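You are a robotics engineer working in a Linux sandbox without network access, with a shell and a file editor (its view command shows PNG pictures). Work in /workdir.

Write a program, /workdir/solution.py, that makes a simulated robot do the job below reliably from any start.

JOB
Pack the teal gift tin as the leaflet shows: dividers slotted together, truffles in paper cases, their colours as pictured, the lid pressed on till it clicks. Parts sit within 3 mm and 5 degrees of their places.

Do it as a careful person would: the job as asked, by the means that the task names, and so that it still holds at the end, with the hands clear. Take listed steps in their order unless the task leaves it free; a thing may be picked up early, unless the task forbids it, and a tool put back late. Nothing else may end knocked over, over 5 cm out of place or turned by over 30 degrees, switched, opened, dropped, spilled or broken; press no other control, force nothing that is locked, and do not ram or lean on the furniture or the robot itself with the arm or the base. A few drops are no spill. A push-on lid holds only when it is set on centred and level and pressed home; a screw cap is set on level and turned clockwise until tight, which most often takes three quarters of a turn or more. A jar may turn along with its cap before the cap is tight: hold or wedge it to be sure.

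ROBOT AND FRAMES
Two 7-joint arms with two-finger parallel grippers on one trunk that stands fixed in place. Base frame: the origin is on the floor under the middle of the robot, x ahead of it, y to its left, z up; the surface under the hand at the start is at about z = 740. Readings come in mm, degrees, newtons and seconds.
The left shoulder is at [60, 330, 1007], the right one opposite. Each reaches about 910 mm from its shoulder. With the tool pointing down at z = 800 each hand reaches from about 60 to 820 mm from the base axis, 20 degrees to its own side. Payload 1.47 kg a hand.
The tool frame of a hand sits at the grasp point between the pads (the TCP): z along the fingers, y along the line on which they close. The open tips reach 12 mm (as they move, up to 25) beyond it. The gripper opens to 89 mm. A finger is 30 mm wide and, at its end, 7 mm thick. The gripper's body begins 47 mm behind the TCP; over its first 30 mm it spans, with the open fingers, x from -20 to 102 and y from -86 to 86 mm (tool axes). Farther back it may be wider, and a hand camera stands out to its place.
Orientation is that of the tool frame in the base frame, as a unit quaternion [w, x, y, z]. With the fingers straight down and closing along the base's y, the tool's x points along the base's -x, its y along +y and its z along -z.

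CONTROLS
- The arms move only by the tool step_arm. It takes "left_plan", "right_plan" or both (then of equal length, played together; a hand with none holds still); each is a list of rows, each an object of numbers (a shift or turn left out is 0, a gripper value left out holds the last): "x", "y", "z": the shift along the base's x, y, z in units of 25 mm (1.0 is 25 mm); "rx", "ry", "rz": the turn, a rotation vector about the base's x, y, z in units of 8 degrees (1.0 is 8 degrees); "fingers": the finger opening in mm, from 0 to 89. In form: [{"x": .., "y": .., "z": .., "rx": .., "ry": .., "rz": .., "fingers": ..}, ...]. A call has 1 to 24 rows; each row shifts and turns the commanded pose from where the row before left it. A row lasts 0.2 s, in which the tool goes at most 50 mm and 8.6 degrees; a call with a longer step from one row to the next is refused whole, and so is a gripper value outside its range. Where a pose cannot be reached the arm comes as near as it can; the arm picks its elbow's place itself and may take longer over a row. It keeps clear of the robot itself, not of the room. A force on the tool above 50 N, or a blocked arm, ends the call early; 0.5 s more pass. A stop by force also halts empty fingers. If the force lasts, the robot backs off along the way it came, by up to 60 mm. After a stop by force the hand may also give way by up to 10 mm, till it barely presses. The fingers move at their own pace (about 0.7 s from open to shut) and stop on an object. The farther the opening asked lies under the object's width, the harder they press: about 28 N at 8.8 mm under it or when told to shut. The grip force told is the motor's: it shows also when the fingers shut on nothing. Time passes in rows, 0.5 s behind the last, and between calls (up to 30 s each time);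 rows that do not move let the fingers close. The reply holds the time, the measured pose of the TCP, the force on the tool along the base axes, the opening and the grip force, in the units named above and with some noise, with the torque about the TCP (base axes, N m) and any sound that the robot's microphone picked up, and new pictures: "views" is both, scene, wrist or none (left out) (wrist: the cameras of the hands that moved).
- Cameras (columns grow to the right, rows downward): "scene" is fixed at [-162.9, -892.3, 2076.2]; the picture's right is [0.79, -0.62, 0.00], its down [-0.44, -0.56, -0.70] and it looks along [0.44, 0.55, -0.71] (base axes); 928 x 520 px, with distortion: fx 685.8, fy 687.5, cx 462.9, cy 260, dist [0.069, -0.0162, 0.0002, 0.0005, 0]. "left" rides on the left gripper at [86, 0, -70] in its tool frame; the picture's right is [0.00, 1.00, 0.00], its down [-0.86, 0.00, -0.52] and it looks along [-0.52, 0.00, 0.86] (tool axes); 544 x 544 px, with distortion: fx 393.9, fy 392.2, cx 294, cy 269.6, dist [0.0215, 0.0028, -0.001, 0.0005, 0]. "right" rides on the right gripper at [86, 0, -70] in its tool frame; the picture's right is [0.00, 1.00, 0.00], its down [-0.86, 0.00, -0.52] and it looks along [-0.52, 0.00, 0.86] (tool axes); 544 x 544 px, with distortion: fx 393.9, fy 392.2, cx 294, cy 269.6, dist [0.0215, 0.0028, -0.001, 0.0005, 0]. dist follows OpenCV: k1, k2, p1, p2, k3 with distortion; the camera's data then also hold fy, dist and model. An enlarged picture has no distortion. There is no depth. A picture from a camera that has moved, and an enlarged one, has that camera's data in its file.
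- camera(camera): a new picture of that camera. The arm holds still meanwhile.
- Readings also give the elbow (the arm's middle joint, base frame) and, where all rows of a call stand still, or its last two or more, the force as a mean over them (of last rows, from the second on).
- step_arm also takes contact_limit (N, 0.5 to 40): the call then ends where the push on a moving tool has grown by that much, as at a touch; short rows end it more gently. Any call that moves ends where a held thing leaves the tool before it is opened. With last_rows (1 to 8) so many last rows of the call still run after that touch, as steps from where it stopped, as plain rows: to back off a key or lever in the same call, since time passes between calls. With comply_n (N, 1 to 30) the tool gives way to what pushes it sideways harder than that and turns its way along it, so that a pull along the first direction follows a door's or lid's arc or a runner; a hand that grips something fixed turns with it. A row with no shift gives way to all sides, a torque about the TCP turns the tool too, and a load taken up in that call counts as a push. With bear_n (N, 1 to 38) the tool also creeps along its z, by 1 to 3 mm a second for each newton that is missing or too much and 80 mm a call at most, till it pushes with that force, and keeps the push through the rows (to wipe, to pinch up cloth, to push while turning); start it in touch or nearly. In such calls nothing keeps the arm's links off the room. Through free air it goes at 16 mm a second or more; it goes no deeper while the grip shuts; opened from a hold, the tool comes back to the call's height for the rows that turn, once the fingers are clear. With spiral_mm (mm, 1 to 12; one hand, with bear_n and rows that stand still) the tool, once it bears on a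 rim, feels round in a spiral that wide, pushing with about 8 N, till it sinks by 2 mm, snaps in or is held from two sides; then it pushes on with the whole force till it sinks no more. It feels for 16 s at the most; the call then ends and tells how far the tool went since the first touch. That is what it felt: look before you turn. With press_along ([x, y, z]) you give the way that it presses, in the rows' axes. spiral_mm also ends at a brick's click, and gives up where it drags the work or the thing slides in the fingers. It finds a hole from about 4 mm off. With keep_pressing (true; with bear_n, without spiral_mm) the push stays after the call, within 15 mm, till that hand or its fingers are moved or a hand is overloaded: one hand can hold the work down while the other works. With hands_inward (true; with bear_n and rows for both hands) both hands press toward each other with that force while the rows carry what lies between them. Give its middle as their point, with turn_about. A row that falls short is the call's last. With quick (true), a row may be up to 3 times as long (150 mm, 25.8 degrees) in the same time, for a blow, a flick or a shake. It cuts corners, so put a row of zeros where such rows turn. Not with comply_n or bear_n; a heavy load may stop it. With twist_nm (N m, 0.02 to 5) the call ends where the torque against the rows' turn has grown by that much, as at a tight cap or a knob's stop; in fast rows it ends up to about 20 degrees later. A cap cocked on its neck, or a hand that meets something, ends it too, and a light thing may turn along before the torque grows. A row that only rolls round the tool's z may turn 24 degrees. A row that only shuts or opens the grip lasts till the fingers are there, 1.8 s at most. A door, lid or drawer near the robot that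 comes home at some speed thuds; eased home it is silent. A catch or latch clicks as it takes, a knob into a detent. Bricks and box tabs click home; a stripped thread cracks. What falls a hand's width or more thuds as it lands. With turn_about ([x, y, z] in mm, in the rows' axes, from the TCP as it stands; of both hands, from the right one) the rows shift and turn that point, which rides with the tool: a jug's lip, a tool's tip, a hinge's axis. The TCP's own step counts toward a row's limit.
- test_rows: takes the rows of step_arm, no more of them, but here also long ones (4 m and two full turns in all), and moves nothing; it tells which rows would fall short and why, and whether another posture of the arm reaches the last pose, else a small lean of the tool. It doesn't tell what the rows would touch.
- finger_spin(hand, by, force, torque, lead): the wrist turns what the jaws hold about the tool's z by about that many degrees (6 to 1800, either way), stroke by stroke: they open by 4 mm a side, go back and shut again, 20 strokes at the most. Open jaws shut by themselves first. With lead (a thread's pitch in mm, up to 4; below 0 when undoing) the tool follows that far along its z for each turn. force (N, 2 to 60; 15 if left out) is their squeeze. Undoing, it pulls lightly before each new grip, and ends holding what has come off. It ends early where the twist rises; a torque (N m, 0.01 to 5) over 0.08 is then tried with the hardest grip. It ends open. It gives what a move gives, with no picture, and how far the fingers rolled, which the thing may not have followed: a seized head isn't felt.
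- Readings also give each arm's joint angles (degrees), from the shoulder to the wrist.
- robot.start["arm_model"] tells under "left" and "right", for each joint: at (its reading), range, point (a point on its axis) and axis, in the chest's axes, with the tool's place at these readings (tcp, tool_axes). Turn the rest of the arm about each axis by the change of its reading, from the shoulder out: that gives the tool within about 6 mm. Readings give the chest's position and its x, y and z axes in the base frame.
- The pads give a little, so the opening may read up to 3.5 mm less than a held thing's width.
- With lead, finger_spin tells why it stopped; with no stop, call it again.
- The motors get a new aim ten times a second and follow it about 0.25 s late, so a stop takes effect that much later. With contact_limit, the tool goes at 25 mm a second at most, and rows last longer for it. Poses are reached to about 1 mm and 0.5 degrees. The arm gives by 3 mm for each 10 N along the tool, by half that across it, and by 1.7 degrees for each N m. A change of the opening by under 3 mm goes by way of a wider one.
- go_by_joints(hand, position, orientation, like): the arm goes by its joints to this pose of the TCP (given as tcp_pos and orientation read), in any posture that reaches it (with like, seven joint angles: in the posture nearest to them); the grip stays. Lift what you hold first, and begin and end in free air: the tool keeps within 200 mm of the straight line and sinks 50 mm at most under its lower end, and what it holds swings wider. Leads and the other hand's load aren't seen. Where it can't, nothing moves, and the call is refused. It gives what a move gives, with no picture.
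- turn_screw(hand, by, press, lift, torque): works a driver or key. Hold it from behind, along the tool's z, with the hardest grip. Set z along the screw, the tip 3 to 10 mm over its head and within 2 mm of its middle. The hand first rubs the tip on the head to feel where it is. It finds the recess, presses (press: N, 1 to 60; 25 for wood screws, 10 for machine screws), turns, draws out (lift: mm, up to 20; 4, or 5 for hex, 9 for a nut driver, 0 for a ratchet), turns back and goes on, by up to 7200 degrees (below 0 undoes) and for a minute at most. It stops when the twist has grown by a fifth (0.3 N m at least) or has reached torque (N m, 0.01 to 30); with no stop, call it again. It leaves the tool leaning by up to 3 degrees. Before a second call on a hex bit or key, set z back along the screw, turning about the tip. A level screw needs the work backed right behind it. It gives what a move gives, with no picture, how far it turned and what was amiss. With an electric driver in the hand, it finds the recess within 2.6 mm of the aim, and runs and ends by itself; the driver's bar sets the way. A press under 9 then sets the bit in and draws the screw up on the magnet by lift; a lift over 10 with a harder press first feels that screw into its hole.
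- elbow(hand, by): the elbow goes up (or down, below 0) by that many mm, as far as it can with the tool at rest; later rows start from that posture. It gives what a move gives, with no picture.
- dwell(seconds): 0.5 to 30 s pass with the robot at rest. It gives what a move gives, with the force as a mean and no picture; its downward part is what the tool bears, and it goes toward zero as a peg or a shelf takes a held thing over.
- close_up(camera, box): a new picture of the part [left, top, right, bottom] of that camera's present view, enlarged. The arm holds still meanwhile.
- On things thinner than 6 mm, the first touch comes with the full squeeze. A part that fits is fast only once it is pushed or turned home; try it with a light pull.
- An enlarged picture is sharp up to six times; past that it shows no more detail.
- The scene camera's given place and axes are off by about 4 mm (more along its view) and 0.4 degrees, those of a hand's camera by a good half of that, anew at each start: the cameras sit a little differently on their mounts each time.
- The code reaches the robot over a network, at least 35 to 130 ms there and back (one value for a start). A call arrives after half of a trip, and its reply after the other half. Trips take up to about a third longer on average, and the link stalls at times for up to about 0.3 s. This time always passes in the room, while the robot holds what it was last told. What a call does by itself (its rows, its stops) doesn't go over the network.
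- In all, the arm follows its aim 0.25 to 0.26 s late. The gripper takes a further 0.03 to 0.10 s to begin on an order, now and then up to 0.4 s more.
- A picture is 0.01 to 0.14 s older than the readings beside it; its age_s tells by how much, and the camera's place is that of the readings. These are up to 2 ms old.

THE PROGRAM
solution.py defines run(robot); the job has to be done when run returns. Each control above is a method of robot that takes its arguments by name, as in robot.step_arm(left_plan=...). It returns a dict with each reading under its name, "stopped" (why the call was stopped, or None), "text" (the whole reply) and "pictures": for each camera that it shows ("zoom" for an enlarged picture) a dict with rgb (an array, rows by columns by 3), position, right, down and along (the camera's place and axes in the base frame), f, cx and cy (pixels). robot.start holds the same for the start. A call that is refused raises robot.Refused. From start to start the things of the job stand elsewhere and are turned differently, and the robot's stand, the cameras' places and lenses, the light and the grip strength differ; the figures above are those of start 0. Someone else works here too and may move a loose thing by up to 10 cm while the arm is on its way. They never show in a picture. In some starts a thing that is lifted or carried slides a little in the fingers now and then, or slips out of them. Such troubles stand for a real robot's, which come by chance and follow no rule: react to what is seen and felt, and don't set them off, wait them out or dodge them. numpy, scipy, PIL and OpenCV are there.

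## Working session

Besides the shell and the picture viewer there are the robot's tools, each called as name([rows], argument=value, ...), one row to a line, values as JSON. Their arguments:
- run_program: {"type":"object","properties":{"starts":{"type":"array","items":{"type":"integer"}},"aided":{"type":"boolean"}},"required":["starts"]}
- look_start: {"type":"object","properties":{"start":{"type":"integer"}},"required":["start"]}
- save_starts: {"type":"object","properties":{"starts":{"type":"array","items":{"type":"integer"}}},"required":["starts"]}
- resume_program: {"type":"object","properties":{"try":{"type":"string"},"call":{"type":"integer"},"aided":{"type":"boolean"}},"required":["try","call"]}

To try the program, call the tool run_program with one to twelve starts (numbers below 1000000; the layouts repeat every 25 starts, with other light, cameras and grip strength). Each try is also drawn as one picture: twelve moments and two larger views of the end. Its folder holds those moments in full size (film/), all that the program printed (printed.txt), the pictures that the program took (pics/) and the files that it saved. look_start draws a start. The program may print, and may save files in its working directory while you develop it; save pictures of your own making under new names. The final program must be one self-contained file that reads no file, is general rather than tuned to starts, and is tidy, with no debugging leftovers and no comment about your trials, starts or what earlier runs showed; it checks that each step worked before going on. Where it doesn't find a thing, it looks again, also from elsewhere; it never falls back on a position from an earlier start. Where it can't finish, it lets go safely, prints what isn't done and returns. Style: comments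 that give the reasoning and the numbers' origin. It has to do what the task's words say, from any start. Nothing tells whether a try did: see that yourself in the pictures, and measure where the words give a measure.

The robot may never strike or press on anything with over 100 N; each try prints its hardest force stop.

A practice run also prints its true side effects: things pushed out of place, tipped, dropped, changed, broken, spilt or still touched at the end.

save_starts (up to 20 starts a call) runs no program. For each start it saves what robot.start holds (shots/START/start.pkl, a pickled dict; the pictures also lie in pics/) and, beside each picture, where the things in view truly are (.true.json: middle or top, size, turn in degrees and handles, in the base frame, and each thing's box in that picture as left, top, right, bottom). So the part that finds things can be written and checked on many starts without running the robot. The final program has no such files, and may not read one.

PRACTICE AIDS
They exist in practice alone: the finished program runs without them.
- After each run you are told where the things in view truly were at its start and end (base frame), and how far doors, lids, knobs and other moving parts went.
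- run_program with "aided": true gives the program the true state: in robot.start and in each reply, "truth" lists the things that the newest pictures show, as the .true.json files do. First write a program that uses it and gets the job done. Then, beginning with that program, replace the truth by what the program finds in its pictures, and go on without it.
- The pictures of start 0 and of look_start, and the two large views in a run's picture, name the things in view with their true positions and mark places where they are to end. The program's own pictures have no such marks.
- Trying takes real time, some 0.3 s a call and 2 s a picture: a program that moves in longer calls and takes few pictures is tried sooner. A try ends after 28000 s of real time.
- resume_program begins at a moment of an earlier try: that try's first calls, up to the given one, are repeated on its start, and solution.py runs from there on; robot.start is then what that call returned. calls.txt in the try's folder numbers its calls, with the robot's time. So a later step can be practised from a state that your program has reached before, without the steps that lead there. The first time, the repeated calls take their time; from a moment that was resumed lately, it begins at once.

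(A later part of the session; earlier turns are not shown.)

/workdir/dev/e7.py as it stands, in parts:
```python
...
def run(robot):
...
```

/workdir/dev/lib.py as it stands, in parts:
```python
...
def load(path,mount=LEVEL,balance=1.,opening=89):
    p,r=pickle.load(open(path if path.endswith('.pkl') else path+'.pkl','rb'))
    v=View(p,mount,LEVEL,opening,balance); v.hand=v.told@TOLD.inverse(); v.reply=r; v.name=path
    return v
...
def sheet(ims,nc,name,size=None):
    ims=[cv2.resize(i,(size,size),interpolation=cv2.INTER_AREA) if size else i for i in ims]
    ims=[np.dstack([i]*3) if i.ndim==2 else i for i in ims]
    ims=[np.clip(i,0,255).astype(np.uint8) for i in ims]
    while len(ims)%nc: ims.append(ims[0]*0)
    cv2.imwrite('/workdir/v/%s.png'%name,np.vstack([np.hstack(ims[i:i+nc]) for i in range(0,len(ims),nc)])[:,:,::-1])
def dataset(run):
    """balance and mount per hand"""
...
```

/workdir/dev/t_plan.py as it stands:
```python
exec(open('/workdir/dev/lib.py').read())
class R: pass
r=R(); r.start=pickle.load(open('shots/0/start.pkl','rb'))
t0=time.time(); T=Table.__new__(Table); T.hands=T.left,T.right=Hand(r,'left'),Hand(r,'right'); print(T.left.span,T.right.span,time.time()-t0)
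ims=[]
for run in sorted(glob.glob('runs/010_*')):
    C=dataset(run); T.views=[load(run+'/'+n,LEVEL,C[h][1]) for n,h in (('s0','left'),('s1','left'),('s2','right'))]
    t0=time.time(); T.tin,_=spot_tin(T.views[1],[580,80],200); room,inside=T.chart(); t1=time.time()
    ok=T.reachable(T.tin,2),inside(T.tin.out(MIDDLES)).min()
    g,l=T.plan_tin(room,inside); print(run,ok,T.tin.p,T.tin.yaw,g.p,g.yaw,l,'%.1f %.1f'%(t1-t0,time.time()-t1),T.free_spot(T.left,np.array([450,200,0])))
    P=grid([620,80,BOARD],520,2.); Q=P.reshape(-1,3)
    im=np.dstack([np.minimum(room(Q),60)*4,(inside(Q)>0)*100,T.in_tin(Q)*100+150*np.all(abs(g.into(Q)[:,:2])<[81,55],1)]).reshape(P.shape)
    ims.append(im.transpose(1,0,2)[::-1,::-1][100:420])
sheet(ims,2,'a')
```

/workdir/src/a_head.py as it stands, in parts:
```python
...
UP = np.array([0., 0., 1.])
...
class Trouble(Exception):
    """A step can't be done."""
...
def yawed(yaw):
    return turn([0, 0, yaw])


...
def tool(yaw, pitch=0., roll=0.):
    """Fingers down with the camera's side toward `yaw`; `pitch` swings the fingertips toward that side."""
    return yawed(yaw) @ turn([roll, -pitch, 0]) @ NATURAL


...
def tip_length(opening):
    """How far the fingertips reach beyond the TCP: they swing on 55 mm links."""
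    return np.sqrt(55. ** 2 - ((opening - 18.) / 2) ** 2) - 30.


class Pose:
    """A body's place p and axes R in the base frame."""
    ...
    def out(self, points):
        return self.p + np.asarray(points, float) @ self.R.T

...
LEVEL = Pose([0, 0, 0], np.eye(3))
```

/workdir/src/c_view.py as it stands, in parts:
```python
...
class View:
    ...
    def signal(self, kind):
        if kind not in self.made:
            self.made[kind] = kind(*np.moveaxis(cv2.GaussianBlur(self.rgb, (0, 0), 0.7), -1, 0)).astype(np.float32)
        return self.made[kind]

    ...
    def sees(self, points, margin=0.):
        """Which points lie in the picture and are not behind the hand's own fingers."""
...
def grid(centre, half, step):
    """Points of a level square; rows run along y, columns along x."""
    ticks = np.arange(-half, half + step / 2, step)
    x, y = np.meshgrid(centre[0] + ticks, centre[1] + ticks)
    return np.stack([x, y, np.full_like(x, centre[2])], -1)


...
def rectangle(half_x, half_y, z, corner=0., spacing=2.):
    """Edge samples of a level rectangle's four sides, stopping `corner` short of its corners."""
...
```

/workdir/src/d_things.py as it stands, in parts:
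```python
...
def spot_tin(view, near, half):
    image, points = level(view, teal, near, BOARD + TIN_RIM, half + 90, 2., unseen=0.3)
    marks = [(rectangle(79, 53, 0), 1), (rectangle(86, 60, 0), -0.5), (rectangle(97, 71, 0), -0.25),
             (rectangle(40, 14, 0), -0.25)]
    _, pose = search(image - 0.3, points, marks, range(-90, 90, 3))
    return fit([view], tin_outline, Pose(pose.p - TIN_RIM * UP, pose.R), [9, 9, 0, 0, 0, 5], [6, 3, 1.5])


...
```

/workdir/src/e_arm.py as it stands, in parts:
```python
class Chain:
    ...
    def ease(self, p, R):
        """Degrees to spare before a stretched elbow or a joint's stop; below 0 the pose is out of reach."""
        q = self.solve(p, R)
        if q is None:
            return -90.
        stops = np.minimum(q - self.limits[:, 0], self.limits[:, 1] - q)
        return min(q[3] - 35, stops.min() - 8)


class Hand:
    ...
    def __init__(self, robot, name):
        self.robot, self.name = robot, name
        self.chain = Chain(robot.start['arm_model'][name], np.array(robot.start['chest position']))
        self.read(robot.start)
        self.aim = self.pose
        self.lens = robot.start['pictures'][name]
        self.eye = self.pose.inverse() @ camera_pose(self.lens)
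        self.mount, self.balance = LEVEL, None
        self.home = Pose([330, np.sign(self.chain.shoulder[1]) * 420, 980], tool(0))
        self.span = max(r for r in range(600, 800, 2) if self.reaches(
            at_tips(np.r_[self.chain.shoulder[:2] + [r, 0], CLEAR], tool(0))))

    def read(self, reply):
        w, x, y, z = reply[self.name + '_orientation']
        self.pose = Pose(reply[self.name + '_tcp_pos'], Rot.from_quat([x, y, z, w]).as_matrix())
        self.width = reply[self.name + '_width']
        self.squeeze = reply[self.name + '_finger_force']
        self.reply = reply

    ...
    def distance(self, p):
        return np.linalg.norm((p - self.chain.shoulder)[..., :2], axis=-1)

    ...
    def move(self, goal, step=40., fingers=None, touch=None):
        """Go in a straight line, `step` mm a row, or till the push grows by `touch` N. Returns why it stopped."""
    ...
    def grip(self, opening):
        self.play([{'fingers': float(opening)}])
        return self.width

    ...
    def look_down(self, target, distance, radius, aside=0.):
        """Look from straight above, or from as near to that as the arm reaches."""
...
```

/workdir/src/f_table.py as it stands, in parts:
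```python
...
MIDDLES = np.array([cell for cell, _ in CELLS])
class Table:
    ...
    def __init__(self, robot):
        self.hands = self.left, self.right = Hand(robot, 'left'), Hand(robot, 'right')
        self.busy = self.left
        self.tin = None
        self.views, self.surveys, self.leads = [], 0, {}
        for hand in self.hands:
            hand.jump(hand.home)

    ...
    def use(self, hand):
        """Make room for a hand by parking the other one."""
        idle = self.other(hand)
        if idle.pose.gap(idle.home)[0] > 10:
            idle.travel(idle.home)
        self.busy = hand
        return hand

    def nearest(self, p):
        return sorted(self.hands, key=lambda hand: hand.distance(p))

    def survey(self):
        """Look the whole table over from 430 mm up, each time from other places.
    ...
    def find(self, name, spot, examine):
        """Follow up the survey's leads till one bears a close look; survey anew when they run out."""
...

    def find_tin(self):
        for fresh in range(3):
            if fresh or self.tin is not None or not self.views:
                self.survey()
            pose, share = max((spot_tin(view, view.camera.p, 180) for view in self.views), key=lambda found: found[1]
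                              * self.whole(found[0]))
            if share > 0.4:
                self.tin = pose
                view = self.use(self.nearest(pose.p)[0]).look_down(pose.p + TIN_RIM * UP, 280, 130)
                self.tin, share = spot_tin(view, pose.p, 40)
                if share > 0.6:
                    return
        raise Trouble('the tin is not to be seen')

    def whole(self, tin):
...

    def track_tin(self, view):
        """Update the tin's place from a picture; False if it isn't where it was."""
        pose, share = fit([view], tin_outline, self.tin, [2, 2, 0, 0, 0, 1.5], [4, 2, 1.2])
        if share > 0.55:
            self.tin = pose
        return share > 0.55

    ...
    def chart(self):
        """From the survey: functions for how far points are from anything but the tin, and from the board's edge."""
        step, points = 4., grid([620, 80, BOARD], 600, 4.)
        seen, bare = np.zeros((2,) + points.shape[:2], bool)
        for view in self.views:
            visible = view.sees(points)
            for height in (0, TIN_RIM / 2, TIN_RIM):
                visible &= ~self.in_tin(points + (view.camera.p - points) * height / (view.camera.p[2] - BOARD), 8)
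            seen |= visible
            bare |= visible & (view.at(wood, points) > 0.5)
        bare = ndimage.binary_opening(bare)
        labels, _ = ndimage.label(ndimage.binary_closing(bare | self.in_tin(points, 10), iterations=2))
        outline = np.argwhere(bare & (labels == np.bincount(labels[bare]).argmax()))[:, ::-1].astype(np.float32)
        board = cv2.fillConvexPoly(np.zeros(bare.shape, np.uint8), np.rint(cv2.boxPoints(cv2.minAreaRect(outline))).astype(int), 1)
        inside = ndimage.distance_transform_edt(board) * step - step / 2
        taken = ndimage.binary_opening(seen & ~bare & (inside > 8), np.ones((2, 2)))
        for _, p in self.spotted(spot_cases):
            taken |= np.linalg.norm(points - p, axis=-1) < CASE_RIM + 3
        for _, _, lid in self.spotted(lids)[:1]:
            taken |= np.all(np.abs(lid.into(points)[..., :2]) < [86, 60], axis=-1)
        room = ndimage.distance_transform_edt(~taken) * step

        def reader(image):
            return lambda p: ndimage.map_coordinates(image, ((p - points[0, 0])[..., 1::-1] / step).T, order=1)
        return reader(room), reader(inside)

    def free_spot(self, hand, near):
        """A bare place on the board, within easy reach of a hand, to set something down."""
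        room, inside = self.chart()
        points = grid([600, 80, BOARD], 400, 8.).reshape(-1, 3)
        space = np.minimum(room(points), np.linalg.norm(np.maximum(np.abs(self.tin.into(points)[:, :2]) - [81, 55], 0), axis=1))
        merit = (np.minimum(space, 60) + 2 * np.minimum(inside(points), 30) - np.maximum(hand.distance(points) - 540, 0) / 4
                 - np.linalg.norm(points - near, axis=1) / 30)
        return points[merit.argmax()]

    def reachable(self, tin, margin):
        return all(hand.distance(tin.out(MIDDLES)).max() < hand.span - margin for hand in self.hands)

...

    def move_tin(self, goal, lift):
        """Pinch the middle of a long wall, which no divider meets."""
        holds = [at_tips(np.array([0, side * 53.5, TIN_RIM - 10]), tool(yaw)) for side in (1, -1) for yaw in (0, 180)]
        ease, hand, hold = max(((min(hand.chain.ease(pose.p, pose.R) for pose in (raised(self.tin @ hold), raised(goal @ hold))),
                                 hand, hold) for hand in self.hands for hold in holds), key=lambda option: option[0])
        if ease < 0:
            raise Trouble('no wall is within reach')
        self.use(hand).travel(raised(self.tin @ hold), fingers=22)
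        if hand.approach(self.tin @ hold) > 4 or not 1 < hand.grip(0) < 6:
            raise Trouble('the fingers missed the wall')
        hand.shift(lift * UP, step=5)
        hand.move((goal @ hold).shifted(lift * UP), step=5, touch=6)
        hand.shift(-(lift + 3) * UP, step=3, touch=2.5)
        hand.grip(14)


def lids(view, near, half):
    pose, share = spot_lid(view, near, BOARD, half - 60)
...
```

```bash
cd /workdir && python3 - <<'E'
s=open('src/e_arm.py').read()
s=s.replace("return min(q[3] - 35, stops.min() - 8)","return min(q[3] - 31, stops.min() - 8)")
a=s.index("        self.span = max("); b=s.index("    def read(")
s=s[:a]+'''        self.span = next(r for r in range(800, 0, -4) if self.chain.ease(
            np.r_[self.chain.shoulder[:2] + [r, 0], CLEAR + tip_length(0)], tool(0)) > 3)

'''+s[b:]
open('src/e_arm.py','w').write(s)

s=open('src/f_table.py').read()
s=s.replace('''        self.tin = None
        self.views''','''        self.tin = self.inside = None
        self.views''')
a=s.index("    def find_tin"); b=s.index("    def track_tin")
s=s[:a]+'''    def find_tin(self):
        """Look round about where the tin was, then over the whole table."""
        for fresh in range(4):
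            if fresh or self.tin is None:
                self.survey()
                self.tin = max((find for view in self.views for find in tins(view)), key=lambda find: find[0])[1]
            hand = self.use(self.nearest(self.tin.p)[0])
            pose, share = spot_tin(hand.look_down(self.tin.p + TIN_RIM * UP, 330, 210), self.tin.p, 110)
            if share > 0.6:
                self.tin = pose
                return
        raise Trouble('the tin is not to be seen')

'''+s[b:]
s=s.replace('''        """From the survey: functions for how far points are from anything but the tin, and from the board's edge."""''',
'''        """From the survey: how far points are from anything but the tin. Also notes how far inside the board they are."""''')
s=s.replace("        return reader(room), reader(inside)","        self.inside = reader(inside)\n        return reader(room)")
s=s.replace('''        room, inside = self.chart()
        points = grid([600''','''        room = self.chart()
        points = grid([600''').replace("np.minimum(inside(points), 30)","np.minimum(self.inside(points), 30)")
a=s.index("    def reachable"); b=s.index("    def move_tin")
s=s[:a]+'''    def suits(self, hand, tin, margin=0.):
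        """Every cell must lie over the board, or the tin would rock, and within the hand's reach."""
        cells = tin.out(MIDDLES)
        return hand.distance(cells).max() < hand.span - margin and self.inside(cells).min() > margin

    def station(self, hand):
        """See that the tin stands where this hand can work in it."""
        for _ in range(3):
            if self.suits(hand, self.tin):
                break
            self.survey()
            try:
                self.move_tin(*self.plan_tin(hand, self.chart()))
            except Trouble as trouble:
                print('Moving the tin:', trouble)
                self.busy.grip(16)
            self.find_tin()
        return self.use(hand)

    def plan_tin(self, hand, room):
        """The nearest place that suits, and how high to lift the tin: just enough to slide it, or over the cases."""
        body = np.vstack([rectangle(81 * s, 55 * s, 0, spacing=8.)[:, :3] for s in (1, 0.7, 0.4)])
        moves = [(x, y, yaw) for x in range(-160, 161, 8) for y in range(-200, 201, 8) for yaw in range(-90, 91, 10)]
        least, over = min(room(self.tin.out(body)).min() - 2, 6), None
        for x, y, yaw in sorted(moves, key=lambda move: np.hypot(*move[:2]) + 1.5 * abs(move[2])):
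            def place(share):
                return Pose(self.tin.p + share * np.array([x, y, 0]), yawed(share * yaw) @ self.tin.R)
            goal = place(1)
            if self.suits(hand, goal, 10) and room(goal.out(body)).min() > 10:
                if all(room(place(share).out(body)).min() > least for share in np.arange(0.05, 1, 0.05)):
                    return goal, 3.
                over = over or (goal, 27.)
        if over is None:
            raise Trouble('there is no room for it')
        return over

'''+s[b:]
s=s.replace('''        hand.grip(14)

''','''        hand.grip(14)
        self.tin = goal

''')
s+='''

def tins(view):
    pose, share = spot_tin(view, view.camera.p, 180)
    return [(share * view.sees(pose.out(rectangle(79.5, 53.5, TIN_RIM)[:, :3])).mean(), pose)]
'''
open('src/f_table.py','w').write(s)

s=open('dev/t_plan.py').read()
s=s.replace("room,inside=T.chart()","room=T.chart(); inside=T.inside").replace("ok=T.reachable(T.tin,2),inside(T.tin.out(MIDDLES)).min()","ok=T.suits(T.left,T.tin),T.suits(T.right,T.tin)").replace("T.plan_tin(room,inside)","T.plan_tin(T.right if run[-1]=='7' else T.left,room)")
open('dev/t_plan.py','w').write(s)
E
rm v/a.png; python3 dev/t_plan.py
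```

```text
712 712 0.5834372043609619Traceback (most recent call last):
  File "/workdir/dev/t_plan.py", line 10, in <module>
    g,l=T.plan_tin(T.right if run[-1]=='7' else T.left,room); print(run,ok,T.tin.p,T.tin.yaw,g.p,g.yaw,l,'%.1f %.1f'%(t1-t0,time.time()-t1),T.free_spot(T.left,np.array([450,200,0])))
        ~~~~~~~~~~^^^^^^^^^^^^^^^^^^^^^^^^^^^^^^^^^^^^^^^^^^
  File "/workdir/src/f_table.py", line 198, in plan_tin
    raise Trouble('there is no room for it')
Trouble: there is no room for it
```

View /workdir/v/a.png

```text
The path /workdir/v/a.png does not exist. Please provide a valid path.
```

```bash
cd /workdir && python3 - <<'E'
s=open('dev/t_plan.py').read()
s=s.replace("    g,l=T.plan_tin(T.right if run[-1]=='7' else T.left,room); print","    try: g,l=T.plan_tin(T.right if run[-1]=='7' else T.left,room)\n    except Trouble: g,l=LEVEL,0\n    print")
open('dev/t_plan.py','w').write(s)
E
python3 dev/t_plan.py
```

```text
712 712 0.8232903480529785
runs/010_start1 (np.False_, np.True_) [590.13 -68.8  753.5 ] 19.8042729940216 [0. 0. 0.] 0.0 0 5.2 4.4 [552.  272.  753.5]
runs/010_start5 (np.False_, np.False_) [484.81 136.48 753.5 ] -0.9934088796492329 [548.81  80.48 753.5 ] -0.9934088796492329 3.0 6.4 0.4 [568.  320.  753.5]
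runs/010_start7 (np.True_, np.False_) [527.22 183.85 753.5 ] -2.331080209374795 [495.22 143.85 753.5 ] -2.331080209374795 3.0 6.0 0.2 [488.  304.  753.5]
runs/010_start8 (np.True_, np.True_) [589.03  15.25 753.5 ] -90.37413186694523 [589.03  15.25 753.5 ] -90.37413186694523 3.0 6.2 0.2 [568.  176.  753.5]
```

View /workdir/v/a.png

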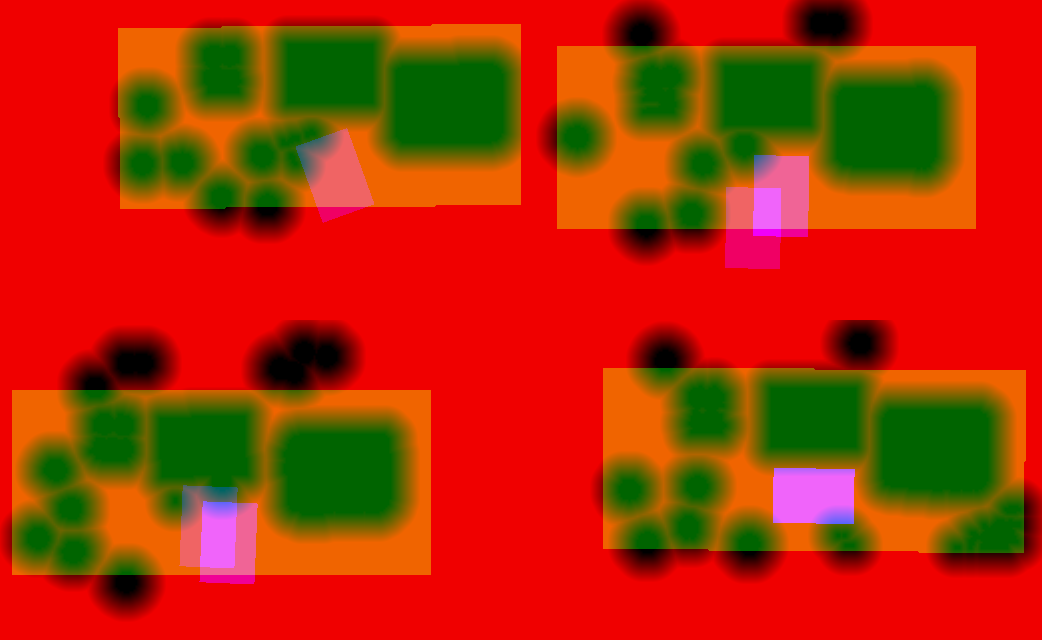

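```bash
cd /workdir && cat > /tmp/w.py <<'E'
exec(open('/workdir/dev/lib.py').read())
ims=[]
for run,n,h in (('1','s1','left'),('7','s1','left'),('8','s2','right'),('8','s1','left')):
    run='runs/010_start'+run; C=dataset(run); v=load(run+'/'+n,LEVEL,C[h][1])
    ims+=[v.rgb,np.dstack([255*v.signal(wood),255*v.signal(brown),255*v.signal(card)])]
sheet(ims,4,'a',380)
E
python3 /tmp/w.py
```

```text
(no output)
```

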